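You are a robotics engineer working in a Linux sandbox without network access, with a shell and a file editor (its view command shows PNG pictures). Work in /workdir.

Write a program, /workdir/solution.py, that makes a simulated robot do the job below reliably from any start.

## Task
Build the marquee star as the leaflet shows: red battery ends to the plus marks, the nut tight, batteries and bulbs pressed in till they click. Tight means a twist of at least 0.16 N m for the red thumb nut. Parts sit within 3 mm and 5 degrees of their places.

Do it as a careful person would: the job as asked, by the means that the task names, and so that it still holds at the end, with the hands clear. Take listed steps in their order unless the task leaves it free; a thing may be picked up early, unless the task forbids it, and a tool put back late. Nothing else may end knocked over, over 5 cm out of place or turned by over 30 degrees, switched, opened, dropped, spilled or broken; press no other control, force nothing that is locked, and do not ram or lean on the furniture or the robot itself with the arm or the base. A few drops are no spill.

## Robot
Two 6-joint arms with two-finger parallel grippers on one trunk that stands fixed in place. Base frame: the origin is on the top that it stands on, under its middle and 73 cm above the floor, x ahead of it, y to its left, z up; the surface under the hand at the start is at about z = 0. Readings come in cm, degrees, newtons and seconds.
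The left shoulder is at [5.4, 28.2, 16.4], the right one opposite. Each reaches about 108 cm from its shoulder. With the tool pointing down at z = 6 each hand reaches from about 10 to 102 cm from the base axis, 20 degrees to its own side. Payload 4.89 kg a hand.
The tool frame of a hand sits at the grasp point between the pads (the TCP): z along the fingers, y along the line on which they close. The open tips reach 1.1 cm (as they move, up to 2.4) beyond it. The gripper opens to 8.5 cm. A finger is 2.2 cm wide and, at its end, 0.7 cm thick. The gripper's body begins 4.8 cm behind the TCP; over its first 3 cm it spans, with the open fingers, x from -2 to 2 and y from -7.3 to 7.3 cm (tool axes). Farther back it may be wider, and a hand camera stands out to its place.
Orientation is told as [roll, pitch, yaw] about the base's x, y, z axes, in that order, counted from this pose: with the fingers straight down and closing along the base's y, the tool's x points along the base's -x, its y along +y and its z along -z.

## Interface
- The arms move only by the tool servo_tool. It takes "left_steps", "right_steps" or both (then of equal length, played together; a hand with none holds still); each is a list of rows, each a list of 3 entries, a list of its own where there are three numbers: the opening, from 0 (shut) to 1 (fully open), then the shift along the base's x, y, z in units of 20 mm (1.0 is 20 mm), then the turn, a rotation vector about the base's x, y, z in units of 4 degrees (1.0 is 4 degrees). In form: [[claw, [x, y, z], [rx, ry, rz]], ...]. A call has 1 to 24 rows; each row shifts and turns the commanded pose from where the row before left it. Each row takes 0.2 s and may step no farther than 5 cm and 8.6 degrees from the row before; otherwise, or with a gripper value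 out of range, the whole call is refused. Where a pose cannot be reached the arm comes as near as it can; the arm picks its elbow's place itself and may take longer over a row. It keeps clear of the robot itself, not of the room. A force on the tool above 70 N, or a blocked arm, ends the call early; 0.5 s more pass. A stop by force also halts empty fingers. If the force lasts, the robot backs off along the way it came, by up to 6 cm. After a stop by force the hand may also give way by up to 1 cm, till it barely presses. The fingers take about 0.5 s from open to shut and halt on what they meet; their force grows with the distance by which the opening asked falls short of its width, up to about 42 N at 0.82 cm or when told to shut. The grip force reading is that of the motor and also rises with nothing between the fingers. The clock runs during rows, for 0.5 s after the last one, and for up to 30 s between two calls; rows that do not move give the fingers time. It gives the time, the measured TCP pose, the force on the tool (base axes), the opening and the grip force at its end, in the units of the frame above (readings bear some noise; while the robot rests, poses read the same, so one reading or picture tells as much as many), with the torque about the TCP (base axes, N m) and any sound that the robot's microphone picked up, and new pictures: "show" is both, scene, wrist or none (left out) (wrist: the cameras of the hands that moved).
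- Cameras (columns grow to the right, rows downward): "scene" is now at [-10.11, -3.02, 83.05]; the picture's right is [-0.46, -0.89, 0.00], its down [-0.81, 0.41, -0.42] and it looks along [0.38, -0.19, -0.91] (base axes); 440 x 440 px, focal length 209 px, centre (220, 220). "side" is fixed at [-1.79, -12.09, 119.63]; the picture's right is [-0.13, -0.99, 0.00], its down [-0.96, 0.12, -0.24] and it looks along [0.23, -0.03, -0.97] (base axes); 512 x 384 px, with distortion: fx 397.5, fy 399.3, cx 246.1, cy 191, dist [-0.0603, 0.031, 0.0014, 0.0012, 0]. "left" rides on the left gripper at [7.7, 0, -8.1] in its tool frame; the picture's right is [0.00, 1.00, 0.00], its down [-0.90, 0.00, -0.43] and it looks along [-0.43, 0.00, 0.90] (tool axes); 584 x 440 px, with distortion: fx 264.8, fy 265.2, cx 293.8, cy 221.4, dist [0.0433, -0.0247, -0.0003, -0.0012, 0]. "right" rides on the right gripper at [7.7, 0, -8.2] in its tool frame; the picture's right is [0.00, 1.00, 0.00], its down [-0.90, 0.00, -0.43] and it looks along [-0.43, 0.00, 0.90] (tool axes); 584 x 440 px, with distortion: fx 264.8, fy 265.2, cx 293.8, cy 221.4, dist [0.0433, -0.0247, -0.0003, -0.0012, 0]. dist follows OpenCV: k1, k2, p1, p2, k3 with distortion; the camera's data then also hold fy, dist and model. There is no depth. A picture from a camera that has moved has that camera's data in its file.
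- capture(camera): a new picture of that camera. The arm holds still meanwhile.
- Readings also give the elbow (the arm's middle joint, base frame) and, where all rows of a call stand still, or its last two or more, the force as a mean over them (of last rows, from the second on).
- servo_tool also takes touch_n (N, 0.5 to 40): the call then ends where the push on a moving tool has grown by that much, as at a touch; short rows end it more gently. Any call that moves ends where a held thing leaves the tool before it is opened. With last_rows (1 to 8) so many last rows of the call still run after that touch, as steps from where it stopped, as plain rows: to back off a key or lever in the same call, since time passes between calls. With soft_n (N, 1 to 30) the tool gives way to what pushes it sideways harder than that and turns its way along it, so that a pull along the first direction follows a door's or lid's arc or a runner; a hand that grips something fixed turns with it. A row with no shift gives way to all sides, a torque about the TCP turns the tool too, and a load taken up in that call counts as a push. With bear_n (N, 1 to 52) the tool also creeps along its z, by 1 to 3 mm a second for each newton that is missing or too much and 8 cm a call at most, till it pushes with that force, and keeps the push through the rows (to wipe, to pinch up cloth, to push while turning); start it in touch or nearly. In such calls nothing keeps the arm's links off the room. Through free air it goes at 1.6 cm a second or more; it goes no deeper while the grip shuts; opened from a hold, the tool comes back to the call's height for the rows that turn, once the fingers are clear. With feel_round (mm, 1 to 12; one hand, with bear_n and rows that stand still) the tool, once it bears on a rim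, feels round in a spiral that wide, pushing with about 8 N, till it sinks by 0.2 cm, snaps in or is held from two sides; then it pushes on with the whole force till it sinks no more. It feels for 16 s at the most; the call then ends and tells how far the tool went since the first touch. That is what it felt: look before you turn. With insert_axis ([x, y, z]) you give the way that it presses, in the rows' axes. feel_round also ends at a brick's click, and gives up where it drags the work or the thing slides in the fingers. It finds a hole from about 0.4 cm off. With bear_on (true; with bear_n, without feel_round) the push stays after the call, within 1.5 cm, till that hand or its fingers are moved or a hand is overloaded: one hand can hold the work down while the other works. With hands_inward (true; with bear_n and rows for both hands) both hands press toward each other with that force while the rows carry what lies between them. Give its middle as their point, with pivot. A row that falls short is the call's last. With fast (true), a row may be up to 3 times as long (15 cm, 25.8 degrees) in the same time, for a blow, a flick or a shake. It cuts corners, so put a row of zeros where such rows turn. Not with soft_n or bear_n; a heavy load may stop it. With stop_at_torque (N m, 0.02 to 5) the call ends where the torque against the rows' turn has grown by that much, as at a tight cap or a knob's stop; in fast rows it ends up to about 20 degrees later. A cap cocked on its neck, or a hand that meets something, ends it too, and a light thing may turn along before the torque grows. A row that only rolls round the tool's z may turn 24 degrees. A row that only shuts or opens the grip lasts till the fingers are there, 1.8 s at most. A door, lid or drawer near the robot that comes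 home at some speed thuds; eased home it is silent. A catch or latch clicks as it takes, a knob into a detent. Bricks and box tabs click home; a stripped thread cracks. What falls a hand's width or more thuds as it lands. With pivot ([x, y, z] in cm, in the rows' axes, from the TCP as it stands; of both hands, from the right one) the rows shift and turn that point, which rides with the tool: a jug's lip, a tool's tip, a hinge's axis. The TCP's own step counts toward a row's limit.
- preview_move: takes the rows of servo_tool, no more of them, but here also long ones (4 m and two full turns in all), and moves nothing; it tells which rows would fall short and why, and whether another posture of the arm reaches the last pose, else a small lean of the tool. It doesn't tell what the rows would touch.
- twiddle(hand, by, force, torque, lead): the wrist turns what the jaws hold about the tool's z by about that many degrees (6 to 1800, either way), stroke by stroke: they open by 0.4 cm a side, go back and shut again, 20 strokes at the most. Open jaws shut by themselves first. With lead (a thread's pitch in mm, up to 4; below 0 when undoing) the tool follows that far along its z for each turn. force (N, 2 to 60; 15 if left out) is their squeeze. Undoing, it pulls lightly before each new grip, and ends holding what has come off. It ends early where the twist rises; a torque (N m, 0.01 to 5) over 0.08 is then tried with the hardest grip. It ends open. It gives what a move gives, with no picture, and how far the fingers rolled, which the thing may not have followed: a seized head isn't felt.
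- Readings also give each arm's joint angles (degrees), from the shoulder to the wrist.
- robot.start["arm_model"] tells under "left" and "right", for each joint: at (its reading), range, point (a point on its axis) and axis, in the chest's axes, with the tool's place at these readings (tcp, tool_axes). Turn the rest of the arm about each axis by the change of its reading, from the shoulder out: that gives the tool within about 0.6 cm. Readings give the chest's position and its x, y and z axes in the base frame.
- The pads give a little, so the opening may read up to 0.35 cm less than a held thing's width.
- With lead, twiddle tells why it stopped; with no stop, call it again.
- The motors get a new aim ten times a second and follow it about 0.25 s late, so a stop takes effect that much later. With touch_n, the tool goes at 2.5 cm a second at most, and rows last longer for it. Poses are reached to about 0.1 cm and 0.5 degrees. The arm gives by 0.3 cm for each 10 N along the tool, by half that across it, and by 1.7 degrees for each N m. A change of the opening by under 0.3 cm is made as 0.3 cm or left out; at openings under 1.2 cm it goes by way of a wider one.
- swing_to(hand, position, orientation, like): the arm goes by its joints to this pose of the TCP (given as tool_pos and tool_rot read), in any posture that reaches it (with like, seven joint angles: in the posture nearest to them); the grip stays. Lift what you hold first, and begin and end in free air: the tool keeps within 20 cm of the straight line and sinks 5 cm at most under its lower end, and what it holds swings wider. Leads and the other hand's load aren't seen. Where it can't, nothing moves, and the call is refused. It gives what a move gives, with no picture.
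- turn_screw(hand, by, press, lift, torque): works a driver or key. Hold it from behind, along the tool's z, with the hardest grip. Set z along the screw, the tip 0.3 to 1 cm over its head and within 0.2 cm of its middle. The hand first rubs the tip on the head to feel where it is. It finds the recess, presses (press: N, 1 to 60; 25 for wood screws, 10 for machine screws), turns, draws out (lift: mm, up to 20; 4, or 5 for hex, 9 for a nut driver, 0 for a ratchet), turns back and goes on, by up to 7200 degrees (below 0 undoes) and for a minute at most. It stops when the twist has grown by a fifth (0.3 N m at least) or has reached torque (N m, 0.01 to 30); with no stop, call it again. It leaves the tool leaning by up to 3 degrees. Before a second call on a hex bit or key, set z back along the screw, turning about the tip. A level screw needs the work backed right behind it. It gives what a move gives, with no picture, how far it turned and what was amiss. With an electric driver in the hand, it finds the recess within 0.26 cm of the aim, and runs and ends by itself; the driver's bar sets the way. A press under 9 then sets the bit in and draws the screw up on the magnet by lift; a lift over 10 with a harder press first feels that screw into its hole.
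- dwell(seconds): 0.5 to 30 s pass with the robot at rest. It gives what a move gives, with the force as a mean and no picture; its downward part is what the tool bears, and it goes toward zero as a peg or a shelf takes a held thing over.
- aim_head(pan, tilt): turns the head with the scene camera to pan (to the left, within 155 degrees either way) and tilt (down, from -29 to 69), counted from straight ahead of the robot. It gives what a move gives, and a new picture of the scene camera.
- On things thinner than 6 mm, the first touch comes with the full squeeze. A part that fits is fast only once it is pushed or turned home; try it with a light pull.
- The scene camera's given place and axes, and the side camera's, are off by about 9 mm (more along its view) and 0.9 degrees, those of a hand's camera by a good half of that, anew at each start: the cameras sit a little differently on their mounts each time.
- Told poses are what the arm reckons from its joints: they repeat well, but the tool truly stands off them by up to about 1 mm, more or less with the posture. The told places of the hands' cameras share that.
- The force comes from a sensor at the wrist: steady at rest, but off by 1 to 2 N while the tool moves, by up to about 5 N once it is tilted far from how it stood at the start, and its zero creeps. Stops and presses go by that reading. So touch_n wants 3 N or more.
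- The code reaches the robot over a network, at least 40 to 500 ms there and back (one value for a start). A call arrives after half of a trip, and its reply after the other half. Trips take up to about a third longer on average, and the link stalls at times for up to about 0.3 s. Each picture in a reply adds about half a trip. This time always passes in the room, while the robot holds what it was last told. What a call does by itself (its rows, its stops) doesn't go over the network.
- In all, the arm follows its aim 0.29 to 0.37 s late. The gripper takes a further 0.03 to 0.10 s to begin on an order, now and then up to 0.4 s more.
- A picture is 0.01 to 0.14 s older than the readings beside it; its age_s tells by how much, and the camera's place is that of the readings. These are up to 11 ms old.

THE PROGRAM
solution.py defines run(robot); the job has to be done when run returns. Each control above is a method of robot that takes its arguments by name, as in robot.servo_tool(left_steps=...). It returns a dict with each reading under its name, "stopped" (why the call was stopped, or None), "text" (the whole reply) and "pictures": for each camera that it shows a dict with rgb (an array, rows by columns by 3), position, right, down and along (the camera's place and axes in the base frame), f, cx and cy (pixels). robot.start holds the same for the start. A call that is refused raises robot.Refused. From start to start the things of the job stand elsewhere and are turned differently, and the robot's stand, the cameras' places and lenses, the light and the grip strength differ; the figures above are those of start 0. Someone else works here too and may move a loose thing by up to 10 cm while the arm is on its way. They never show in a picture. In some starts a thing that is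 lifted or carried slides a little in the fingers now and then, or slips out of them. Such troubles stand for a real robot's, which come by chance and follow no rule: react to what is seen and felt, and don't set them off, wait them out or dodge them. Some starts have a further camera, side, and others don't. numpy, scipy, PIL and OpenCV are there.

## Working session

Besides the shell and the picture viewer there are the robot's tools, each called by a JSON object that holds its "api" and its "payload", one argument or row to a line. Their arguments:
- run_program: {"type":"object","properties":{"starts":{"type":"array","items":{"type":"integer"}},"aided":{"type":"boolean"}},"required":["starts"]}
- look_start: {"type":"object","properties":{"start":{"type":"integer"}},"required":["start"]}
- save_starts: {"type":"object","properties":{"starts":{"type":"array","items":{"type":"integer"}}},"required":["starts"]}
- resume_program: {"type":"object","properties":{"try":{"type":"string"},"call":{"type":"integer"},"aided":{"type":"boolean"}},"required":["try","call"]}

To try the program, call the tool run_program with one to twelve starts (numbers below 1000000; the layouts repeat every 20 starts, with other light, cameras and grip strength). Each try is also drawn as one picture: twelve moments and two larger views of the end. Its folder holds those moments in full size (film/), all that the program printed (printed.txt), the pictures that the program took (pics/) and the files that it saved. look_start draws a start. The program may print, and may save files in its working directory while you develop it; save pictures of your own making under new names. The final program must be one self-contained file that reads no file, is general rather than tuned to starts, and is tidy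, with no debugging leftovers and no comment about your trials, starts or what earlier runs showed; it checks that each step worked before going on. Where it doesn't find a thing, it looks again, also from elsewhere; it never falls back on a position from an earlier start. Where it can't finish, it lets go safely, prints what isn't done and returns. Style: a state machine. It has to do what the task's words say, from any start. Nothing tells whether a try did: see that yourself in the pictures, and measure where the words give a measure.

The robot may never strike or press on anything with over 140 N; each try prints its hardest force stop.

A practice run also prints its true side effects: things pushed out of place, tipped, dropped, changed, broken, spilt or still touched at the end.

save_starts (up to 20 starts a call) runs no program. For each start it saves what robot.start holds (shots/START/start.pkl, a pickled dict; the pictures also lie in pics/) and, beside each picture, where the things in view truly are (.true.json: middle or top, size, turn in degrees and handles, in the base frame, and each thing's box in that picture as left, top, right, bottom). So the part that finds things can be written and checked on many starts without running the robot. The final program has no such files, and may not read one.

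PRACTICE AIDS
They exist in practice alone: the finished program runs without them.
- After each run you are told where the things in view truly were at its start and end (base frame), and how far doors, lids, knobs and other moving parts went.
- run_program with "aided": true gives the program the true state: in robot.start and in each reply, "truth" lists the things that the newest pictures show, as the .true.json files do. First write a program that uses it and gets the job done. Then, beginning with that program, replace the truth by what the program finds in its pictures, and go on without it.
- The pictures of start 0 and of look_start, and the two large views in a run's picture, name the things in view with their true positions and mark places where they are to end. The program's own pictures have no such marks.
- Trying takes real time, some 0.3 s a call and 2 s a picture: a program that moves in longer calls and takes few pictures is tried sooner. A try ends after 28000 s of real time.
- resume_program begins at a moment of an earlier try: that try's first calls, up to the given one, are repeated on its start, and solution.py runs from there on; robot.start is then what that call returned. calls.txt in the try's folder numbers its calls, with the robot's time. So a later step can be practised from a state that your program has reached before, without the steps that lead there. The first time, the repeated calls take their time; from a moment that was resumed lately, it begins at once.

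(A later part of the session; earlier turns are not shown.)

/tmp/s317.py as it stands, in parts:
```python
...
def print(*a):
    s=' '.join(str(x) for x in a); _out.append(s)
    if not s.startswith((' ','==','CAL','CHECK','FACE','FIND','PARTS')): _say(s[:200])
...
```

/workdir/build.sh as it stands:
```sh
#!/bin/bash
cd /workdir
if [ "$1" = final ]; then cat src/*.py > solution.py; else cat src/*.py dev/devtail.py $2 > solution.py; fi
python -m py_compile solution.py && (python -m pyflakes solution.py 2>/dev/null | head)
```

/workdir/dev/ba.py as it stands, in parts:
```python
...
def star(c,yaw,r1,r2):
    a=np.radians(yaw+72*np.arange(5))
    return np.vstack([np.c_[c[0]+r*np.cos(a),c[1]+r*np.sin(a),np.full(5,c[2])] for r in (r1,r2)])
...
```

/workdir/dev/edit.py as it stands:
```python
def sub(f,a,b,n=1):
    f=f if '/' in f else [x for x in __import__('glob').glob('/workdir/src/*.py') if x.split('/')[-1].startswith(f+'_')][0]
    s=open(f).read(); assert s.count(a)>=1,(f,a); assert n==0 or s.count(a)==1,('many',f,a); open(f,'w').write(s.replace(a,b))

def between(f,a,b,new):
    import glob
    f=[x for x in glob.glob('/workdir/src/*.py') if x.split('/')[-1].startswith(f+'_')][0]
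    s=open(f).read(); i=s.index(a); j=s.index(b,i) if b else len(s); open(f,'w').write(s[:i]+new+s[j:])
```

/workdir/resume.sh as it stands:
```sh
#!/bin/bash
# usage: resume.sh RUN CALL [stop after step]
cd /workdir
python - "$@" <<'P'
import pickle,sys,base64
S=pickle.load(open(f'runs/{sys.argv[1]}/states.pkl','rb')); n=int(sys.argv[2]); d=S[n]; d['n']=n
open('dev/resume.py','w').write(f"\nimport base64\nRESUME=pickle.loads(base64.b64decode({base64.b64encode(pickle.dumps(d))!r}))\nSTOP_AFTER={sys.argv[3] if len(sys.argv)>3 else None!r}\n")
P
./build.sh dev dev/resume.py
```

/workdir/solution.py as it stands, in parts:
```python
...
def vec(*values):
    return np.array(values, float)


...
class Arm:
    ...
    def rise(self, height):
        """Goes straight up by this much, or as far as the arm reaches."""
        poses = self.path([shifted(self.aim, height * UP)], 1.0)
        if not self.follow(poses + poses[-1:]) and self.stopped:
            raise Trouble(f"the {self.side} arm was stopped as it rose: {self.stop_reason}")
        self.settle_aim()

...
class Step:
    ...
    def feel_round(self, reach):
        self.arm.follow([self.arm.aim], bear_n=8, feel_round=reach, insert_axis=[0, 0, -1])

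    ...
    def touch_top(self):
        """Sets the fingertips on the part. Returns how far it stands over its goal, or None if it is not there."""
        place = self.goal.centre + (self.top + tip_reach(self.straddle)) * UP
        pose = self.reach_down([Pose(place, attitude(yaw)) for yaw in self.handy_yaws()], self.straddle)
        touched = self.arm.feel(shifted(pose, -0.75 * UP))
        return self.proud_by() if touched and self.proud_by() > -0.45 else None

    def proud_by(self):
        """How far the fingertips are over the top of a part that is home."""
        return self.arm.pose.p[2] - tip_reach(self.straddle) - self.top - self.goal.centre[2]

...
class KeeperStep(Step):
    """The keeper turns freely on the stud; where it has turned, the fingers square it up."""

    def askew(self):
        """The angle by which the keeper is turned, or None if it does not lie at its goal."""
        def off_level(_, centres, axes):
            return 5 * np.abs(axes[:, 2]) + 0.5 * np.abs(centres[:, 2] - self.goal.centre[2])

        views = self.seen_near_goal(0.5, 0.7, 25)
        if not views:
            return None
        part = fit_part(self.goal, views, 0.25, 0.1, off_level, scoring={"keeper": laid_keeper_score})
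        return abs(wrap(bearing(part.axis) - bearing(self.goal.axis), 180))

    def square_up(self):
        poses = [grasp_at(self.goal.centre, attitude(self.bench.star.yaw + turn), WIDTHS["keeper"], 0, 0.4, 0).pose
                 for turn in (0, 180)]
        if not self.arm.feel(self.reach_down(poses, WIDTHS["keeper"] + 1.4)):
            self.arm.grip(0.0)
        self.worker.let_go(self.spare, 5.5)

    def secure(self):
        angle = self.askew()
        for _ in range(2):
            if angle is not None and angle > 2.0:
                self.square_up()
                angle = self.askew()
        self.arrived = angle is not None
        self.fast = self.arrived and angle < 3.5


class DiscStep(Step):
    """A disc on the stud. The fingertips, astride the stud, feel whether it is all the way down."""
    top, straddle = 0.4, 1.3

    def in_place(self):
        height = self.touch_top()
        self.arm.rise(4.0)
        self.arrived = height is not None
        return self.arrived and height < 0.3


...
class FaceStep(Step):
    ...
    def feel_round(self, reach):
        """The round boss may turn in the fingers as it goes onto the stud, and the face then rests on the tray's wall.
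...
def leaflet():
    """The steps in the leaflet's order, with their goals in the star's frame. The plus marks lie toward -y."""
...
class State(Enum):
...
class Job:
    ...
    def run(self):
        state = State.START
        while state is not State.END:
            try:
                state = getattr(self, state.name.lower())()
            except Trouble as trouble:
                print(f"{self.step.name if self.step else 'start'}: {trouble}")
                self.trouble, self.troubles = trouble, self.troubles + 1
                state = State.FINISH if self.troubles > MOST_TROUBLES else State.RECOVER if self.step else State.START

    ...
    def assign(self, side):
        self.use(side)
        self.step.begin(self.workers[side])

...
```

```bash
cd /workdir && cat src/d_parts.py src/e_bench.py
```

```text
# ---------------------------------------------------------------- the parts and how they look

BULBS, DISCS = ("red bulb", "gold bulb"), ("rosette", "nut")
WIDTHS = {"red bulb": 2.3, "gold bulb": 2.3, "battery": 1.4, "keeper": 1.8, "rosette": 4.2, "nut": 2.5, "face": 2.8}


def balls(points, radius):
    return np.c_[np.reshape(points, (-1, 3)), np.broadcast_to(radius, np.size(points) // 3)]


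# Each kind as a cluster of balls: across the axis (level), across it again, along it, radius.
BULB_BODY = balls(np.outer([0, -1.35, -2.1, -2.6, -3.1], UP), [1.15, 0.82, 0.5, 0.5, 0.5])
BODIES = {"red bulb": BULB_BODY, "gold bulb": BULB_BODY,
          "battery": balls(np.outer(np.linspace(-1.85, 1.85, 7), UP), 0.7),
          "keeper": balls([(x, 0, z) for x in (-0.68, 0, 0.68) for z in np.linspace(-2.68, 2.68, 11)], 0.22),
          "rosette": balls(np.vstack([circle(0 * UP, 1.65, 14), circle(0 * UP, 0.8, 5)]), 0.45),
          "nut": balls([circle(z * UP, r, 10) for z, r in ((-0.3, 0.55), (0.0, 0.9), (0.3, 0.9))], 0.35)}


def body(kind, centre, axis):
    """The centres of a kind's balls for many poses at once."""
    level = unit(np.cross(UP, axis) + 1e-6 * EY)
    return centre[..., None, :] + BODIES[kind][:, :3] @ np.stack([level, np.cross(axis, level), axis], -2)


@dataclass(eq=False)
class Part:
    """A bulb's centre is that of its globe and its axis runs from the stem to the globe.

    A battery's axis points to its red end, a keeper's along its length, a disc's along its hole.
    """
    kind: str
    centre: np.ndarray
    axis: np.ndarray
    score: float = 0.0

    def at(self, along):
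        return self.centre + np.multiply.outer(along, self.axis)

    @property
    def balls(self):
        return balls(body(self.kind, self.centre, self.axis), BODIES[self.kind][:, 3])

    def in_hand(self, tool):
        return Part(self.kind, (self.centre - tool.p) @ tool.R, self.axis @ tool.R, self.score)

    def carried(self, tool):
        return Part(self.kind, tool.p + tool.R @ self.centre, tool.R @ self.axis, self.score)


class Edges:
    """Contrasts across the edges that a round part would show in a view, for many poses at once."""

    def __init__(self, view, centre, axis, blur):
        self.view, self.centre, self.axis = view, centre[:, None], axis[:, None]
        self.sight = unit(view.eye - self.centre)
        self.side = unit(np.cross(self.axis, self.sight) + 1e-6)
        self.front = np.cross(self.side, self.axis)
        self.facing = np.sign(np.sum(self.axis * self.sight, -1, keepdims=True))
        self.gap = blur + 1.1 * norm(view.eye - centre.mean(0)) / view.focal[0]

    def across(self, image, points, outward):
        pairs = points + np.multiply.outer([-self.gap, self.gap], outward)
        inner, outer = self.view.sample(image, self.view.project(pairs))
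        return inner - outer

    def radial(self, angles, front=None):
        angles = np.radians(angles)[:, None]
        return np.cos(angles) * (self.front if front is None else front) + np.sin(angles) * self.side

    def ball(self, image, radius, along=0.0, arc=(-140, 140, 24)):
        """An arc of a ball's outline; its angles count from the side to which the axis points."""
        outward = self.radial(np.linspace(*arc), np.cross(self.sight, self.side))
        return self.across(image, self.centre + along * self.axis + radius * outward, outward)

    def sides(self, image, start, end, radius, count):
        along = np.repeat(np.linspace(start, end, count), 2)[:, None]
        outward = self.radial(np.tile([-90, 90], count))
        return self.across(image, self.centre + along * self.axis + radius * outward, outward)

    def seam(self, image, along, radius, way):
        """The near half of a circle round the axis, crossed along the axis."""
        points = self.centre + along * self.axis + radius * self.radial(np.linspace(-60, 60, 7))
        return self.across(image, points, way * self.axis + 0 * points)

    def end(self, image, along, radius, way, count=7):
        """The half of an end's rim that belongs to the outline."""
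        outward = -way * self.facing * self.radial(np.linspace(-75, 75, count))
        return self.across(image, self.centre + along * self.axis + radius * outward, 0.8 * (outward + way * self.axis))

    def mean(self, image, offsets):
        return self.view.sample(image, self.view.project(self.centre + offsets)).mean(1)

    def on_ball(self, image, radius):
        return self.mean(image, radius * self.radial(np.linspace(-135, 135, 10), np.cross(self.sight, self.side)))

    def on_band(self, image, along, radius):
        return self.mean(image, along * self.axis + radius * self.radial(np.linspace(-50, 50, 6)))

    def on_end(self, image, along, radius):
        return self.mean(image, self.facing * along * self.axis + radius * self.radial(np.arange(0, 360, 30)))

    def ring(self, image, along, radius):
        outward = self.radial(np.arange(0, 360, 30))
        return self.across(image, self.centre + self.facing * along * self.axis + radius * outward, outward)


def lighter(contrast, scale=0.4):
    return np.tanh(contrast / scale).mean(1)


def differing(contrast):
    return np.tanh(np.abs(contrast).max(2) / 0.3).mean(1)


def sharp(contrast, scale):
    size = np.abs(contrast).max(2)
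    return (size / (size + scale)).mean(1)


def bulb_score(e, colour, radius):
    pale, tones = e.view.pale, e.view.tones
    collar = (lighter(e.seam(pale, -1.09, 0.86, 1), 0.6) + lighter(e.seam(pale, -1.59, 0.86, -1), 0.6)
              + lighter(e.sides(pale, -1.2, -1.5, 0.86, 3))) / 3
    flanks, tip = e.sides(tones, -2.0, -3.25, 0.485, 7), e.end(tones, -3.58, 0.38, -1)
    stem = 0.4 * differing(flanks) + 0.35 * lighter(flanks[..., 2]) + 0.25 * differing(tip)
    neutral = ramp(e.on_band(e.view.tint, -1.36, 0.86), 0.45, 0.15)
    coloured = ramp(e.on_ball(colour, 0.8), -0.2, 0.8)
    return coloured * (0.5 * e.ball(colour, radius).mean(1) + neutral * (0.27 * collar + 0.23 * stem))


def held_bulb_score(e):
    """Between the fingers a bulb is in shade and its stem may be lighter or darker than what lies behind."""
    tones = e.view.tones
    return (0.25 * sharp(e.ball(tones, 1.115, 0, (-50, 50, 11)), 0.6)
            + 0.15 * lighter(e.seam(e.view.pale, -1.06, 0.84, 1), 1.3)
            + 0.1 * sharp(e.sides(tones, -1.2, -1.4, 0.84, 3), 0.4) + 0.1 * sharp(e.seam(tones, -1.5, 0.84, -1), 0.2)
            + 0.2 * sharp(e.sides(tones, -2.0, -3.1, 0.485, 7), 0.25)
            + 0.15 * sharp(e.ball(tones, 0.485, -3.22, (120, 240, 9)), 0.15))


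def battery_score(e):
    red, teal = e.view.red, e.view.teal
    return (0.35 * e.sides(teal, -2.25, 0.8, 0.7, 10).mean(1) + 0.25 * e.sides(red, 1.2, 2.25, 0.7, 4).mean(1)
            + 0.1 * e.seam(red, 1.0, 0.7, -1).mean(1) + 0.1 * e.seam(teal, 1.0, 0.7, 1).mean(1)
            + 0.1 * e.seam(red, 2.4, 0.7, 1).mean(1) + 0.1 * e.seam(teal, -2.4, 0.7, -1).mean(1))


def nut_score(e):
    outline = sum(e.end(e.view.red, along, 1.23, way, 12).mean(1) for along, way in ((0.65, 1), (-0.3, -1))) / 2
    hole = -lighter(e.ring(e.view.bright, 0.65, 0.28), 0.6)
    return (0.6 * outline + 0.4 * hole) * ramp(e.on_end(e.view.red, 0.65, 0.75), -0.2, 0.8)


def rosette_score(e):
    outline = sum(differing(e.end(e.view.tones, 0.3 * way, 2.12, way, 12)) for way in (1, -1)) / 2
    hole = -lighter(e.ring(e.view.bright, 0.45, 0.335), 0.6)
    glitter = np.minimum(e.on_end(e.view.glitter, 0.45, 0.95), e.on_end(e.view.glitter, 0.45, 1.6))
    return (0.5 * outline + 0.5 * hole) * ramp(glitter, -0.2, 0.85)


def keeper_edges(e, image, count):
    """Contrasts across the keeper's two sides, its two ends and the rim of its hole.

    Where a flank faces the camera, the outline runs along its lower edge.
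    """
    level = unit(np.cross(UP, e.axis))
    half = 0.22 * np.cross(e.axis, level)
    along, across = np.linspace(-2.6, 2.6, count)[:, None] * e.axis, np.linspace(-0.7, 0.7, 5)[:, None] * level
    radial = np.concatenate([np.cos(a) * level + np.sin(a) * e.axis for a in np.arange(12) * np.pi / 6], 1)
    rims = [(e.centre + along + 0.9 * way * level, way * level) for way in (1, -1)]
    rims += [(e.centre + across + 2.9 * way * e.axis, way * e.axis) for way in (1, -1)]
    rims += [(e.centre + 0.48 * radial, -radial)]
    return [e.across(image, points - half * np.sign(np.sum(outward * (e.view.eye - points), -1, keepdims=True)),
                     outward + 0 * points) for points, outward in rims]


def keeper_score(e):
    return -0.2 * sum(lighter(contrast) for contrast in keeper_edges(e, e.view.bright, 9))


def laid_keeper_score(e):
    """Over the batteries the keeper's sides show by their colour more than by their darkness."""
    return np.dot([0.35, 0.35, 0.15, 0.15, 0], [sharp(contrast, 0.4) for contrast in keeper_edges(e, e.view.tones, 19)])


SCORES = {"red bulb": lambda e: bulb_score(e, e.view.red, 1.115),
          "gold bulb": lambda e: bulb_score(e, e.view.gold, 1.095),
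          "battery": battery_score, "keeper": keeper_score, "nut": nut_score, "rosette": rosette_score}
HELD_SCORES = {**SCORES, "red bulb": held_bulb_score, "gold bulb": held_bulb_score}
LEAST_SCORE = {"red bulb": 0.53, "gold bulb": 0.34, "battery": 0.48, "keeper": 0.46, "nut": 0.64, "rosette": 0.54}
SIGNS = [("teal", 0.9, ["battery"]), ("gold", 1.15, ["gold bulb"]), ("red", 1.15, ["red bulb", "nut"]),
         ("glitter", 2.0, ["rosette"]), ("dark", 1.3, ["keeper"])]


def fit_part(guess, views, shift, turn, cost, rounds=18, scoring=SCORES):
    """The pose near the guess whose edges best match the views, found by an evolving population.

    cost(kind, centres, axes) weighs against poses that are unlikely for other reasons.
    """
    random = np.random.default_rng(0)
    centre, axis = np.tile(guess.centre, (12, 1)), np.tile(guess.axis, (12, 1))
    for k in range(rounds):
        spread, count = 0.76 ** k, 100 if k == 0 else 14
        steps = random.normal(size=(2, 12 * count, 3)) * random.uniform(0.2, 1.2, (2, 12 * count, 1)) * spread
        steps[:, :12] = 0
        centre = np.tile(centre, (count, 1)) + shift * steps[0]
        axis = unit(np.tile(axis, (count, 1)) + turn * steps[1])
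        scores = np.mean([scoring[guess.kind](Edges(view, centre, axis, 0.5 * shift * spread ** 1.5))
                          for view in views], 0)
        best = np.argsort(-scores + cost(guess.kind, centre, axis))[:12]
        centre, axis = centre[best], axis[best]
    return Part(guess.kind, centre[0], axis[0], scores[best[0]])


# ---------------------------------------------------------------- the bench round the tray (tray's frame)

BOARD_LOW, BOARD_HIGH = vec(-13.55, -42.0, -9.0), vec(42.0, 42.0, BOARD_TOP)
LEAFLET_FOOT, LEAFLET_HALF, LEAFLET_RISE, ROOM_WALL = 18.8, 21.0, 29.7 * direction(0, 60.5), 43.5
CUPS = np.array([(-2.02 + 6.05 * i, 17.4 + 5.45 * j, 0) for i in range(2) for j in range(5)])
PINS = np.array([(x, y, 0) for x in (-10.2, -8.4) for y in (18.1, 22.0, 25.9, 29.8)])
KEEPER_PEG = vec(-7.95, 37.5, 0)
MAST_FOOT = 7.0     # so near the base frame's origin, the cameras see the robot itself


def columns(feet, heights, radius):
    return balls(np.reshape(feet, (-1, 1, 3)) * (EX + EY) + np.outer(heights, UP), radius)


FIXTURES = np.vstack([
    columns(CUPS, [1.5, 2.1], 1.1), columns([circle(cup, 0.75, 8) for cup in CUPS], [2.85], 0.36),
    columns(PINS, [1.3, 1.8], 0.33), columns(KEEPER_PEG, [1.3, 2.0, 2.6], 0.45),
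    columns(circle(0 * UP, 7.5, 5, 36), [1.7, 2.6], 0.65),
    balls([line(foot, foot + LEAFLET_RISE, 1.3) for foot in
           line(vec(LEAFLET_FOOT + 0.9, -20.3, BOARD_TOP), vec(LEAFLET_FOOT + 0.9, 20.3, BOARD_TOP), 1.3)], 1.0)])
PEG_COLLAR = columns(circle(KEEPER_PEG, 0.65, 12), [1.45], 0.25)
WALL_AND_STUD = np.vstack([columns(star_outline(13.6, 6.55, 0, 0.45), [2.0, 2.9, WALL_TOP - 0.25], 0.25),
                           columns(0 * UP, np.arange(3.6, STUD_TOP, 0.47), 0.32)])
TRAY_INSIDE = np.vstack([
    columns([circle(socket, 0.6, 6) for socket in SOCKETS], [2.0, SOCKET_TOP - 0.28], 0.28),
    columns(POSTS, [2.0, SOCKET_TOP - 0.4], 0.4), columns(0 * UP, [1.7, 2.3, 2.9], 0.45),
    columns([(x + side, y, 0) for x in (-2.03, 2.03) for side in (-0.9, 0.9) for y in (-1.85, -1.55, 1.55, 1.85)],
            [1.6, 2.0], 0.17),
    columns([(x + side, y, 0) for x in (-2.03, 2.03) for side in (-0.4, 0, 0.4) for y in (-2.8, 2.8)],
            [1.9, 2.5], 0.17)])
FACE_BOSS = columns(circle(0 * UP, 1.05, 12), [FACE_TOP + 0.4, FACE_TOP + 1.05], 0.35)

# The gripper as boxes: x from and to, y from and to (from the pad's face or the middle), height over the tips.
FINGER_BOXES = np.array([(-1.1, 1.1, 0, 0.75, 0, 3.8), (-0.8, 0.8, 0, 1.4, 1.2, 3.8),
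                         (-1.35, 1.35, 0, 2.2, 3.0, 4.0), (-1.4, 1.4, 0, 3.1, 3.8, 5.5)])
BODY_BOXES = np.array([(-2.0, 2.0, 1.0, 7.0, 5.3, 10), (-2.0, 2.0, -1, 7.0, 7.0, 10),
                       (-5.7, 3.9, -1, 3.9, 10, 24), (3.9, 10.0, -1, 4.5, 9.5, 14)])


def hand_boxes(opening):
    """Middles and half sizes of the boxes of one half of the gripper, in the tool's frame."""
    boxes = np.vstack([FINGER_BOXES + opening / 2 * vec(0, 0, 1, 1, 0, 0), BODY_BOXES]).reshape(-1, 3, 2)
    boxes[:, 2] = np.where(np.arange(len(boxes)) < len(boxes) - 3, tip_reach(opening), 2.4)[:, None] - boxes[:, 2]
    return boxes.mean(2), np.ptp(boxes, axis=2) / 2


def box_distance(offset, half):
    beyond = np.abs(offset) - half
    return norm(np.maximum(beyond, 0)) + np.minimum(beyond.max(-1), 0)


def hand_gap(pose, opening, things):
    """The least distance between the gripper and a set of balls (3 at the most)."""
    middles, halves = hand_boxes(opening)
    local = (things[:, :3] - pose.p) @ pose.R
    local[:, 1] = np.abs(local[:, 1])
    near = box_distance(local - vec(2, 0, -10), vec(8, 8, 13)) < 4
    return (box_distance(local[near, None] - middles, halves).min(1) - things[near, 3]).min(initial=3.0)


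def inside_star(points, tip=13.4, notch=6.4):
    turn = np.radians(np.abs(wrap(np.degrees(np.arctan2(points[..., 1], points[..., 0])), 72)))
    reach = np.hypot(points[..., 0], points[..., 1])
    edge = notch * direction(36) - tip * EX
    return (reach * np.cos(turn) - tip) * edge[1] - reach * np.sin(turn) * edge[0] < 0


class Bench:
    """What stands on the table: the board with its fixtures, the loose parts and the fitted ones."""

    def __init__(self, tray):
        self.tray, self.star, self.loose, self.fitted, self.face_on = tray, tray, [], [], False

    def track(self, views):
        """The star has some play between the board's pins: finds it anew by the rims of its open sockets."""
        rims = SOCKETS + self.face_on * (FACE_TOP - SOCKET_TOP) * UP
        rims = [rim for rim in rims if all(norm(self.star.from_base(part.centre) - rim) > 2.5 for part in self.fitted)]
        found = [(view, rim, find_ring(view, view.ink if self.face_on else view.white, self.star.to_base(rim), 0.6))
                 for view in views for rim in rims]
        found = [entry for entry in found if entry[2] is not None]

        def moved(q):
            return Frame(self.star.origin + q * (EX + EY), self.star.yaw + q[2])

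        def misfit(q):
            return np.concatenate([view.project(moved(q).to_base(rim)) - pixel for view, rim, pixel in found]
                                  + [q * (1.0, 1.0, 0.3)])

        q = least_squares(misfit, np.zeros(3), loss="soft_l1").x
        self.star = moved(q)

    def height_over_ground(self, points, margin=0.0):
        """The distance from the table, the star or the board; the board is taken to be wider by the margin."""
        local = self.tray.from_base(points)
        board = box_distance(local - (BOARD_LOW + BOARD_HIGH) / 2, (BOARD_HIGH - BOARD_LOW) / 2 + margin * (EX + EY))
        star = np.where(inside_star(local), local[..., 2] - (FACE_TOP if self.face_on else TRAY_FLOOR), np.inf)
        return np.minimum(np.minimum(local[..., 2], board), star)

    def ground(self, point):
        local = self.tray.from_base(point)
        if inside_star(local):
            return FACE_TOP if self.face_on else TRAY_FLOOR
        return BOARD_TOP if np.all((BOARD_LOW < local)[:2] & (local < BOARD_HIGH)[:2]) else 0.0

    def off_star(self, point):
        return not inside_star(self.tray.from_base(point), 16.0, 7.4)

    def unrest(self, kind, centres, axes):
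        """How far poses are from lying at rest: as low as may be, but not in the ground."""
        points = body(kind, centres, axes)
        gap = (self.height_over_ground(points) - BODIES[kind][:, 3]).min(-1)
        return 0.12 * (points[..., 2].mean(-1) - gap) + 0.08 * np.abs(gap) + 0.2 * np.maximum(-gap - 0.15, 0)

    def leaflet_hides(self, view, point):
        eye, point = self.tray.from_base([view.eye, point])
        normal = unit(np.cross(EY, LEAFLET_RISE))
        near, far = (np.array([eye, point]) - vec(LEAFLET_FOOT, 0, BOARD_TOP)) @ normal
        return near * far < 0 and abs((eye + (point - eye) * near / (near - far))[1]) < LEAFLET_HALF + 0.5

    def showing(self, place, views):
        return [view for view in views if view.sees(place, 2.5) and not self.leaflet_hides(view, place)]

    def on_peg(self, part):
        return bool(part) and part.kind == "keeper" and norm((self.tray.from_base(part.centre) - KEEPER_PEG)[:2]) < 1.0

    def obstacles(self, skip=None):
        fixed = [(self.tray, FIXTURES), (self.star, WALL_AND_STUD),
                 (self.star, FACE_BOSS if self.face_on else TRAY_INSIDE)]
        if not self.on_peg(skip):
            fixed.append((self.tray, PEG_COLLAR))
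        parts = [part.balls for part in self.loose + self.fitted if part is not skip]
        return np.vstack([balls(frame.to_base(things[:, :3]), things[:, 3]) for frame, things in fixed] + parts)

    def clearance(self, arm, poses, opening, skip=None, held=None):
        """For each pose, the room left round the hand, the wrist and a held part (3 at the most).

        Room under the fingertips counts threefold, since heights are known best.
        """
        things = self.obstacles(skip)
        middles, halves = hand_boxes(opening)
        corners = (middles[:, None] + halves[:, None] * np.array(list(product((-1, 1), repeat=3)))).reshape(-1, 3)
        corners = np.vstack([corners, corners * (1, -1, 1)])
        room = []
        for pose in poses:
            centre, across, axis = arm.wrist(pose)
            own = balls([centre - back * axis - aside * arm.inward * across
                         for back, aside in ((-1, 0), (5, 0), (11, 0), (10, 6.5), (10, 13))], 5.8)
            if held:
                own = np.vstack([own, held.carried(pose).balls])
            gaps = [hand_gap(pose, opening, things),
                    (cdist(things[:, :3], own[:, :3]) - things[:, 3:] - own[:, 3]).min()]
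            own = np.vstack([own, balls(pose.p + corners @ pose.R.T, 0.0)])
            gaps.append(3 * (self.height_over_ground(own[:, :3], 0.15) - own[:, 3]).min())
            gaps.append((ROOM_WALL - self.tray.from_base(own[:, :3])[:, 0] - own[:, 3]).min())
            room.append(min(gaps))
        return np.array(room)

    def identify(self, kind, place, views):
        """The part of this kind that lies at the place, or None."""
        views = sorted(self.showing(place, views), key=lambda view: norm(view.eye - place))[:3]
        if not views:
            return None

        def unrest(*pose):
            return self.unrest(*pose) * (3 if len(views) == 1 else 1)

        axis, turn = (UP, 0.3) if kind in DISCS else (0 * UP, 1.0)
        first = fit_part(Part(kind, place, axis), views, 1.2 if kind == "keeper" else 0.7, turn, unrest, 14)
        second = fit_part(Part(kind, first.centre, axis), views, 0.12 if kind in BULBS else 0.5, turn, unrest, 14)
        part = fit_part(max(first, second, key=lambda p: p.score), views, 0.15, 0.25, unrest, 14)
        if kind in DISCS and angle_between(part.axis, UP) < 15:
            flat = fit_part(Part(kind, part.centre, UP), views, 0.15, 0.0, unrest, 14)
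            part = flat if flat.score > part.score - 0.06 else part
        return part if part.score > LEAST_SCORE[kind] else None

    def update(self, views, wanted, stray=None):
        """Brings the list of loose parts up to date, at the wanted places that the views show.

        On the star itself only a stray part of the kind named is looked for.
        """
        def examined(kind, place):
            return wanted(place) and norm(place[:2]) > MAST_FOOT and (kind == stray or self.off_star(place))

        self.loose = [part for part in self.loose
                      if not (examined(part.kind, part.centre) and self.showing(part.centre, views))]
        for colour, size, kinds in SIGNS:
            spots = [(view, spot) for view in views for spot in view.spots(getattr(view, colour), size, 1.7)]
            tried = []
            for view, spot in sorted(spots, key=lambda s: norm(s[0].eye - s[1])):
                spot = view.at_height(spot, self.ground(view.at_height(spot, FACE_TOP)) + 0.9)
                known = self.loose + self.fitted
                taken = [part.balls for part in known] + tried
                if self.leaflet_hides(view, spot) or any((norm(b[:, :3] - spot) - b[:, 3]).min() < 0.3 for b in taken):
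                    continue
                tried.append(balls(spot, 0.3))
                parts = [self.identify(kind, spot, views) for kind in kinds if examined(kind, spot)]
                best = max(filter(None, parts), key=lambda part: part.score, default=None)
                if best and all(norm(best.centre - other.centre) > 1.3 for other in known):
                    self.loose.append(best)
```

```bash
cd /workdir/dev && cat > e.py <<'E'
from edit import *
sub('h','''    """The keeper turns freely on the stud; where it has turned, the fingers square it up."""
''','''    """The keeper turns freely on the stud; where it has turned, the fingers square it up."""
    top, straddle = 0.22, 1.25

    def handy_yaws(self):
        return self.bench.star.yaw + vec(90, -90, 0, 180)

    def lies_low(self):
        """Feels whether the keeper is down on the batteries. One that hangs on the stud's foot is rubbed home."""
        height = self.touch_top()
        if height is not None and height > 0.2:
            self.feel_round(2)
            height = self.proud_by()
        self.arm.rise(5.5)
        return height is not None and height < 0.2
''')
between('h','''        angle = self.askew()
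        for _ in range(2):''','class DiscStep','''        for attempt in range(3):
            if attempt:
                self.square_up()
            low, angle = self.lies_low(), self.askew()
            if angle is None or (low and angle < 2.0):
                break
        self.arrived = angle is not None
        self.fast = self.arrived and low and angle < 3.5


''')
E
python e.py && cat > ex_secure.py <<'E'

_r0=_restore
def _restore(job):
    _r0(job)
    job.steps=leaflet()[2:]; job.bench.fitted=[p for p in job.bench.fitted if p.kind!='keeper']
    def start():
        job.step=job.steps[0]; job.assign('left'); job.step.arrived=True
        return State.SECURE
    job.start=start
E
cd /workdir && ./resume.sh 049_start328 123 keeper && cat dev/ex_secure.py >> solution.py && tail -15 runs/049_start328/log.txt
```

```text
== keeper:take [107 201.7]
    [111 210.3] {'touch_n': 4.0} [18.47, 5.53, 3.81] F [-0.4, 0.2, 0.5] w 3.28 
    [112 211.4] servo_t [18.46, 5.53, 3.81] F [-0.6, 0.2, 0.9] w 1.8 
== keeper:lift [112 211.4]
== keeper:fit [113 213.5]
  inhand [116] [1.81 0.05 1.66] [ 1.    0.   -0.01] moved [ 0.01  0.05 -0.35] 0.0 s 0.72 lean,yaw 1.0 -0.0 true [28.3, -31.9, 8.8] err [-0.12 -0.01  0.24] tilt 0 yaw 90.0 z [8.6, 9.1]
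  TRACK [0.   0.01 0.  ] 0.02
    [118 227.3] {'touch_n': 4.0} [30.01, -31.96, 5.46] F [0.1, 0.6, 2.8] w 1.8 
    [119 228.5] servo_t [30.0, -31.97, 5.35] F [0.2, 0.2, -0.1] w 2.27 
== keeper:secure [120 230.6]
  TRACK [0.01 0.03 0.  ] 0.05
CHECK askew 1.9830044018844575
== keeper:check [123 234.5]
  goal [ 28.28 -31.92   3.03] true [28.3, -32.0, 3.5] err [-0.02  0.08 -0.47] tilt 12 yaw 89.0 z [2.6, 4.3]
== next [123]
```

{"api": "resume_program", "payload": {
  "try": "049_start328",
  "call": 123,
  "aided": true
}}

```text
start 328: the program ran to its end; ended at 251 s after 8 calls; force stops 0; side effects: none; picture: runs/050_start328/film.png
truly, at the start (base frame, cm): battery keeper middle [20.2, 5.5, 1.9], turned -90.0 degrees; star face middle [24.9, -64.4, 1.8], turned 95.0 degrees; glitter rosette middle [45.9, 8.2, 1.4], turned 87.0 degrees; teal battery middle [28.4, 3.2, 1.6], turned 154.0 degrees; teal battery middle [14.9, 2.9, 1.6], turned -92.0 degrees; red thumb nut middle [38.2, 1.5, 1.6], turned 20.0 degrees; red bulb middle [37.6, -7.0, 1.8], turned 37.0 degrees; red bulb middle [22.5, 14.2, 0.9], turned 85.0 degrees; red bulb middle [47.5, -6.8, 1.8], turned 63.0 degrees; red bulb middle [14.1, -1.4, 1.3], turned 120.0 degrees; red bulb middle [41.2, -10.1, 1.8], turned -62.0 degrees; gold bulb middle [36.7, 10.8, 1.3], turned 136.0 degrees; gold bulb middle [44.4, -2.7, 1.8], turned 26.0 degrees; gold bulb middle [44.1, 2.8, 1.8], turned -28.0 degrees; gold bulb middle [29.7, 13.9, 0.9], turned 58.0 degrees; gold bulb middle [13.1, -15.3, 0.9], turned -159.0 degrees
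truly, at the end (base frame, cm): battery keeper middle [28.2, -32.0, 3.0], turned 89.0 degrees; star face middle [24.9, -64.4, 1.8], turned 95.0 degrees; glitter rosette middle [45.9, 8.2, 1.4], turned 87.0 degrees; teal battery middle [30.3, -32.0, 2.1], turned -91.0 degrees; teal battery middle [26.1, -32.0, 2.1], turned -90.0 degrees; red bulb middle [37.6, -7.0, 1.8], turned 37.0 degrees; red bulb middle [22.5, 14.2, 0.9], turned 85.0 degrees; red bulb middle [14.1, -1.5, 1.3], turned 132.0 degrees; red bulb middle [41.2, -10.1, 1.8], turned -62.0 degrees; gold bulb middle [36.7, 10.8, 1.3], turned 137.0 degrees; gold bulb middle [44.4, -2.7, 1.8], turned 26.0 degrees; gold bulb middle [29.7, 13.9, 0.9], turned 58.0 degrees; gold bulb middle [13.1, -15.3, 0.9], turned -159.0 degrees; star shell middle [29.5, -32.0, 4.0], turned -90.0 degrees; marquee star project board middle [42.7, -32.0, 1.6], turned -90.0 degrees; marquee star leaflet middle [56.6, -32.0, 14.2], turned -90.0 degrees
real 38 sim 251.3 calls 131 left ['star face'] 13
```

```bash
cd /workdir && cat runs/050_start328/log.txt
```

```text
== keeper:secure [123 0]
    [126 241.8] {'touch_n': 4.0} [28.18, -31.89, 6.24] F [0.0, 0.1, 1.3] w 1.3 stopped in row 10 (left hand): touch
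CHECK top keeper 0.5655980067081514
    [127 245.2] {'bear_n': 8, 'feel_round': 2} [28.17, -31.79, 5.64] F [-0.3, -0.2, 0.7] w 1.3 the left tool went since the first touch: [-0.03, 0.11, -0.56] | stopped in row 1 (left hand): it sank and bears again, or is held from two sides; the commanded pose is now the measured one
  TRACK [-0.01  0.01  0.  ] 0.01
CHECK askew 0.47098899451719944
== keeper:check [131 251.3]
  goal [ 28.26 -31.93   3.03] true [28.2, -32.0, 3.0] err [0.06 0.07 0.03] tilt 0 yaw 89.0 z [2.8, 3.2]
== next [131]
```

```bash
cd /workdir && ./resume.sh 042_start317 73 keeper
```

```text
(no output)
```

{"api": "resume_program", "payload": {
  "try": "042_start317",
  "call": 73,
  "aided": true
}}

```text
start 317: the program ran to its end; ended at 285 s after 34 calls; force stops 0; side effects: none; picture: runs/051_start317/film.png
truly, at the start (base frame, cm): battery keeper middle [25.2, 15.5, 1.9], turned -90.0 degrees; star face middle [34.1, -59.8, 1.8], turned -60.0 degrees; glitter rosette middle [47.6, 3.0, 1.4], turned -140.0 degrees; teal battery middle [25.6, 9.7, 1.6], turned -9.0 degrees; teal battery middle [22.2, 19.8, 1.6], turned 0.0 degrees; red thumb nut middle [48.0, 28.8, 0.7], turned 132.0 degrees; red bulb middle [44.7, -3.8, 1.8], turned 91.0 degrees; red bulb middle [28.8, 21.7, 0.9], turned 49.0 degrees; red bulb middle [15.5, -1.5, 0.9], turned -111.0 degrees; red bulb middle [51.2, 15.1, 1.8], turned 44.0 degrees; red bulb middle [18.4, 6.7, 0.9], turned 169.0 degrees; gold bulb middle [45.2, 9.8, 1.8], turned 18.0 degrees; gold bulb middle [37.4, 25.6, 0.9], turned 62.0 degrees; gold bulb middle [43.5, 26.2, 0.9], turned 72.0 degrees; gold bulb middle [31.9, 4.5, 1.8], turned 157.0 degrees; gold bulb middle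 [26.5, 26.3, 0.9], turned 141.0 degrees
truly, at the end (base frame, cm): battery keeper middle [33.1, -21.9, 3.0], turned -90.0 degrees; star face middle [34.1, -59.8, 1.8], turned -60.0 degrees; glitter rosette middle [47.6, 3.0, 1.4], turned -140.0 degrees; teal battery middle [31.0, -21.8, 2.1], turned -89.0 degrees; teal battery middle [35.2, -21.8, 2.1], turned -90.0 degrees; red thumb nut middle [48.0, 28.8, 0.7], turned 132.0 degrees; red bulb middle [44.7, -3.7, 1.8], turned 91.0 degrees; red bulb middle [28.8, 21.7, 0.9], turned 49.0 degrees; red bulb middle [15.5, -1.5, 0.9], turned -111.0 degrees; red bulb middle [51.2, 15.1, 1.8], turned 44.0 degrees; red bulb middle [18.4, 6.7, 0.9], turned 169.0 degrees; gold bulb middle [45.2, 9.8, 1.8], turned 18.0 degrees; gold bulb middle [37.4, 25.6, 0.9], turned 62.0 degrees; gold bulb middle [43.5, 26.2, 0.9], turned 72.0 degrees; gold bulb middle [31.9, 4.5, 1.8], turned 144.0 degrees; gold bulb middle [26.5, 26.3, 0.9], turned 141.0 degrees
real 192 sim 284.4 calls 107 left ['star face'] 13
```

```bash
cd /workdir && cat runs/051_start317/log.txt; ./resume.sh 042_start328 103 keeper
```

```text
== next [73]
== keeper:locate [73 0]
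  part [25.17 15.56  1.89] [1. 0. 0.] 0.76 true [25.2, 15.5, 1.9] err [-0.03  0.06 -0.01] tilt 0 yaw -90.0 z [1.7, 2.2]
== keeper:take [76 188.4]
    [80 199.1] {'touch_n': 4.0} [25.18, 15.52, 3.81] F [-0.8, -0.2, -0.3] w 3.29 
    [81 200.6] servo_t [25.16, 15.51, 3.83] F [-1.1, -0.5, 0.7] w 1.8 
== keeper:pull_off [81 200.6]
    [85 214.4] {'touch_n': 4.0} [25.18, -8.92, 3.34] F [0.9, 0.4, 1.1] w 1.44 stopped in row 18 (right hand): touch
    [86 217.1] {'bear_n': 35} [25.17, -8.79, 3.32] F [-4.5, -1.9, 32.9] w 1.36 
== keeper:lift [91 231.6]
== keeper:fit [92 234.0]
  inhand [94] [-0.05  0.03  1.95] [-1. -0. -0.] moved [-0.05  0.03 -0.02] 0.0 s 0.52 lean,yaw 0.0 0.0 true [33.2, -21.9, 8.8] err [-0.02 -0.   -0.08] tilt 0 yaw -90.0 z [8.6, 9.0]
  TRACK [0.04 0.02 0.  ] 0.02
    [96 247.3] {'touch_n': 4.0} [33.09, -21.98, 5.47] F [0.0, -0.1, 1.7] w 1.8 stopped in row 23 (left hand): touch
    [97 262.5] {'bear_n': 8, 'feel_round': 4} [33.07, -21.88, 4.83] F [-0.4, 0.5, 0.5] w 1.8 the left tool went since the first touch: [-0.01, 0.1, -0.6] | stopped in row 1 (left hand): it sank and bears again, or is held from two sides; the commanded pose is now the measured one
    [98 263.8] {'touch_n': 9.0} [33.1, -21.88, 4.93] F [-0.4, 0.4, -0.1] w 1.8 
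    [99 265.8] servo_t [33.1, -21.88, 4.93] F [-0.4, 0.5, -0.2] w 2.23 
== keeper:secure [100 268.3]
    [103 276.9] {'touch_n': 4.0} [33.23, -21.88, 5.67] F [-0.9, 0.3, 1.6] w 1.24 stopped in row 12 (left hand): touch
CHECK top keeper -0.0012833072662319367
  TRACK [-0.06  0.13  0.  ] 0.02
CHECK askew 0.125504021793148
== keeper:check [107 284.4]
  goal [ 33.11 -21.79   3.02] true [33.1, -21.9, 3.0] err [0.01 0.11 0.02] tilt 0 yaw -90.0 z [2.8, 3.2]
== next [107]
```

{"api": "resume_program", "payload": {
  "try": "042_start328",
  "call": 103,
  "aided": true
}}

```text
start 328: the program ran to its end; ended at 279 s after 34 calls; force stops 0; side effects: none; picture: runs/052_start328/film.png
truly, at the start (base frame, cm): battery keeper middle [20.2, 5.5, 1.9], turned -90.0 degrees; star face middle [24.9, -64.4, 1.8], turned 95.0 degrees; glitter rosette middle [45.9, 8.2, 1.4], turned 87.0 degrees; teal battery middle [28.4, 3.2, 1.6], turned 154.0 degrees; teal battery middle [14.9, 2.9, 1.6], turned -92.0 degrees; red thumb nut middle [38.2, 1.5, 1.6], turned 20.0 degrees; red bulb middle [37.6, -7.0, 1.8], turned 37.0 degrees; red bulb middle [22.5, 14.2, 0.9], turned 85.0 degrees; red bulb middle [47.5, -6.8, 1.8], turned 63.0 degrees; red bulb middle [14.1, -1.4, 1.3], turned 120.0 degrees; red bulb middle [41.2, -10.1, 1.8], turned -62.0 degrees; gold bulb middle [36.7, 10.8, 1.3], turned 136.0 degrees; gold bulb middle [44.4, -2.7, 1.8], turned 26.0 degrees; gold bulb middle [44.1, 2.8, 1.8], turned -28.0 degrees; gold bulb middle [29.7, 13.9, 0.9], turned 58.0 degrees; gold bulb middle [13.1, -15.3, 0.9], turned -159.0 degrees
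truly, at the end (base frame, cm): battery keeper middle [28.1, -32.0, 3.0], turned -91.0 degrees; star face middle [24.9, -64.4, 1.8], turned 95.0 degrees; glitter rosette middle [45.9, 8.2, 1.4], turned 87.0 degrees; teal battery middle [30.2, -32.1, 2.1], turned -91.0 degrees; teal battery middle [26.0, -32.1, 2.1], turned -90.0 degrees; red bulb middle [37.6, -7.0, 1.8], turned 37.0 degrees; red bulb middle [22.5, 14.2, 0.9], turned 85.0 degrees; red bulb middle [14.1, -1.5, 1.3], turned 132.0 degrees; red bulb middle [41.2, -10.1, 1.8], turned -62.0 degrees; gold bulb middle [36.5, 11.0, 1.3], turned 140.0 degrees; gold bulb middle [44.4, -2.7, 1.8], turned 26.0 degrees; gold bulb middle [29.7, 13.9, 0.9], turned 58.0 degrees; gold bulb middle [13.1, -15.3, 0.9], turned -159.0 degrees; star shell middle [29.5, -32.1, 4.0], turned -90.0 degrees; marquee star project board middle [42.7, -32.0, 1.6], turned -90.0 degrees; marquee star leaflet middle [56.6, -32.0, 14.2], turned -90.0 degrees
real 203 sim 279.3 calls 137 left ['star face'] 13
```

```bash
cd /workdir && cat runs/052_start328/log.txt
```

```text
== next [103]
== keeper:locate [103 0]
  part [20.27  5.54  1.86] [-1.   -0.   -0.03] 0.71 true [20.2, 5.5, 1.9] err [ 0.07  0.04 -0.04] tilt 0 yaw -90.0 z [1.7, 2.2]
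== keeper:take [106 198.3]
    [110 206.9] {'touch_n': 4.0} [20.29, 5.49, 3.77] F [-0.7, 0.3, 0.5] w 3.28 
    [111 208.0] servo_t [20.29, 5.49, 3.81] F [-1.3, 0.0, 1.3] w 1.8 
== keeper:pull_off [111 208.0]
    [115 220.5] {'touch_n': 4.0} [20.25, -18.98, 3.35] F [0.2, 0.4, 1.8] w 1.37 stopped in row 18 (right hand): touch
    [116 222.1] {'bear_n': 35} [20.25, -18.92, 3.33] F [-7.4, -3.5, 33.3] w 1.44 
== keeper:lift [121 234.9]
== keeper:fit [122 237.1]
  inhand [124] [-0.13  0.07  2.03] [ 1.   -0.    0.03] moved [-0.13  0.07  0.05] 0.0 s 0.59 lean,yaw 2.0 0.0 true [28.1, -31.9, 8.9] err [ 0.24  0.04 -0.17] tilt 2 yaw -90.0 z [8.6, 9.2]
  TRACK [0.02 0.03 0.  ] 0.02
    [126 249.1] {'touch_n': 4.0} [28.21, -31.95, 5.47] F [0.0, 0.0, 1.0] w 1.8 stopped in row 23 (left hand): touch
    [127 261.4] {'bear_n': 8, 'feel_round': 4} [28.24, -32.08, 4.89] F [-0.5, 0.5, 0.7] w 1.8 the left tool went since the first touch: [0.06, -0.1, -0.55] | stopped in row 1 (left hand): it sank and bears again, or is held from two sides; the commanded pose is now the measured one
    [128 262.3] {'touch_n': 9.0} [28.26, -32.09, 4.98] F [-0.3, 0.2, -0.4] w 1.8 
    [129 263.4] servo_t [28.27, -32.09, 4.97] F [-0.3, 0.4, -0.2] w 2.27 
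== keeper:secure [130 265.6]
    [133 273.3] {'touch_n': 4.0} [28.26, -32.04, 5.64] F [0.0, -0.7, 0.6] w 1.3 stopped in row 13 (left hand): touch
CHECK top keeper -0.034401993291848676
  TRACK [-0.09 -0.09  0.  ] -0.09
CHECK askew 0.457006514337607
== keeper:check [137 279.3]
  goal [ 28.18 -32.03   3.03] true [28.1, -32.0, 3.0] err [ 0.08 -0.03  0.03] tilt 0 yaw -91.0 z [2.8, 3.2]
== next [137]
```

```bash
cd /workdir/dev && cat > e.py <<'E'
from edit import *
sub('i','''            except Trouble as trouble:
                print(f"{self.step.name''','''            except (Trouble, ValueError) as trouble:
                print(f"{self.step.name''')
sub('i','''        except Trouble as trouble:
            print(f"while clearing''','''        except (Trouble, ValueError) as trouble:
            print(f"while clearing''')
E
python e.py; cd /workdir && ./build.sh final && cp solution.py final_v4.py && rm -rf src_bak53 && cp -r src src_bak53 && awk 'length>120' solution.py | wc -l; grep -n -i -E "open\(|pickle|truth|debug|TODO|start [0-9]|trial" solution.py; wc -l solution.py
```

```text
0
1926 solution.py
```

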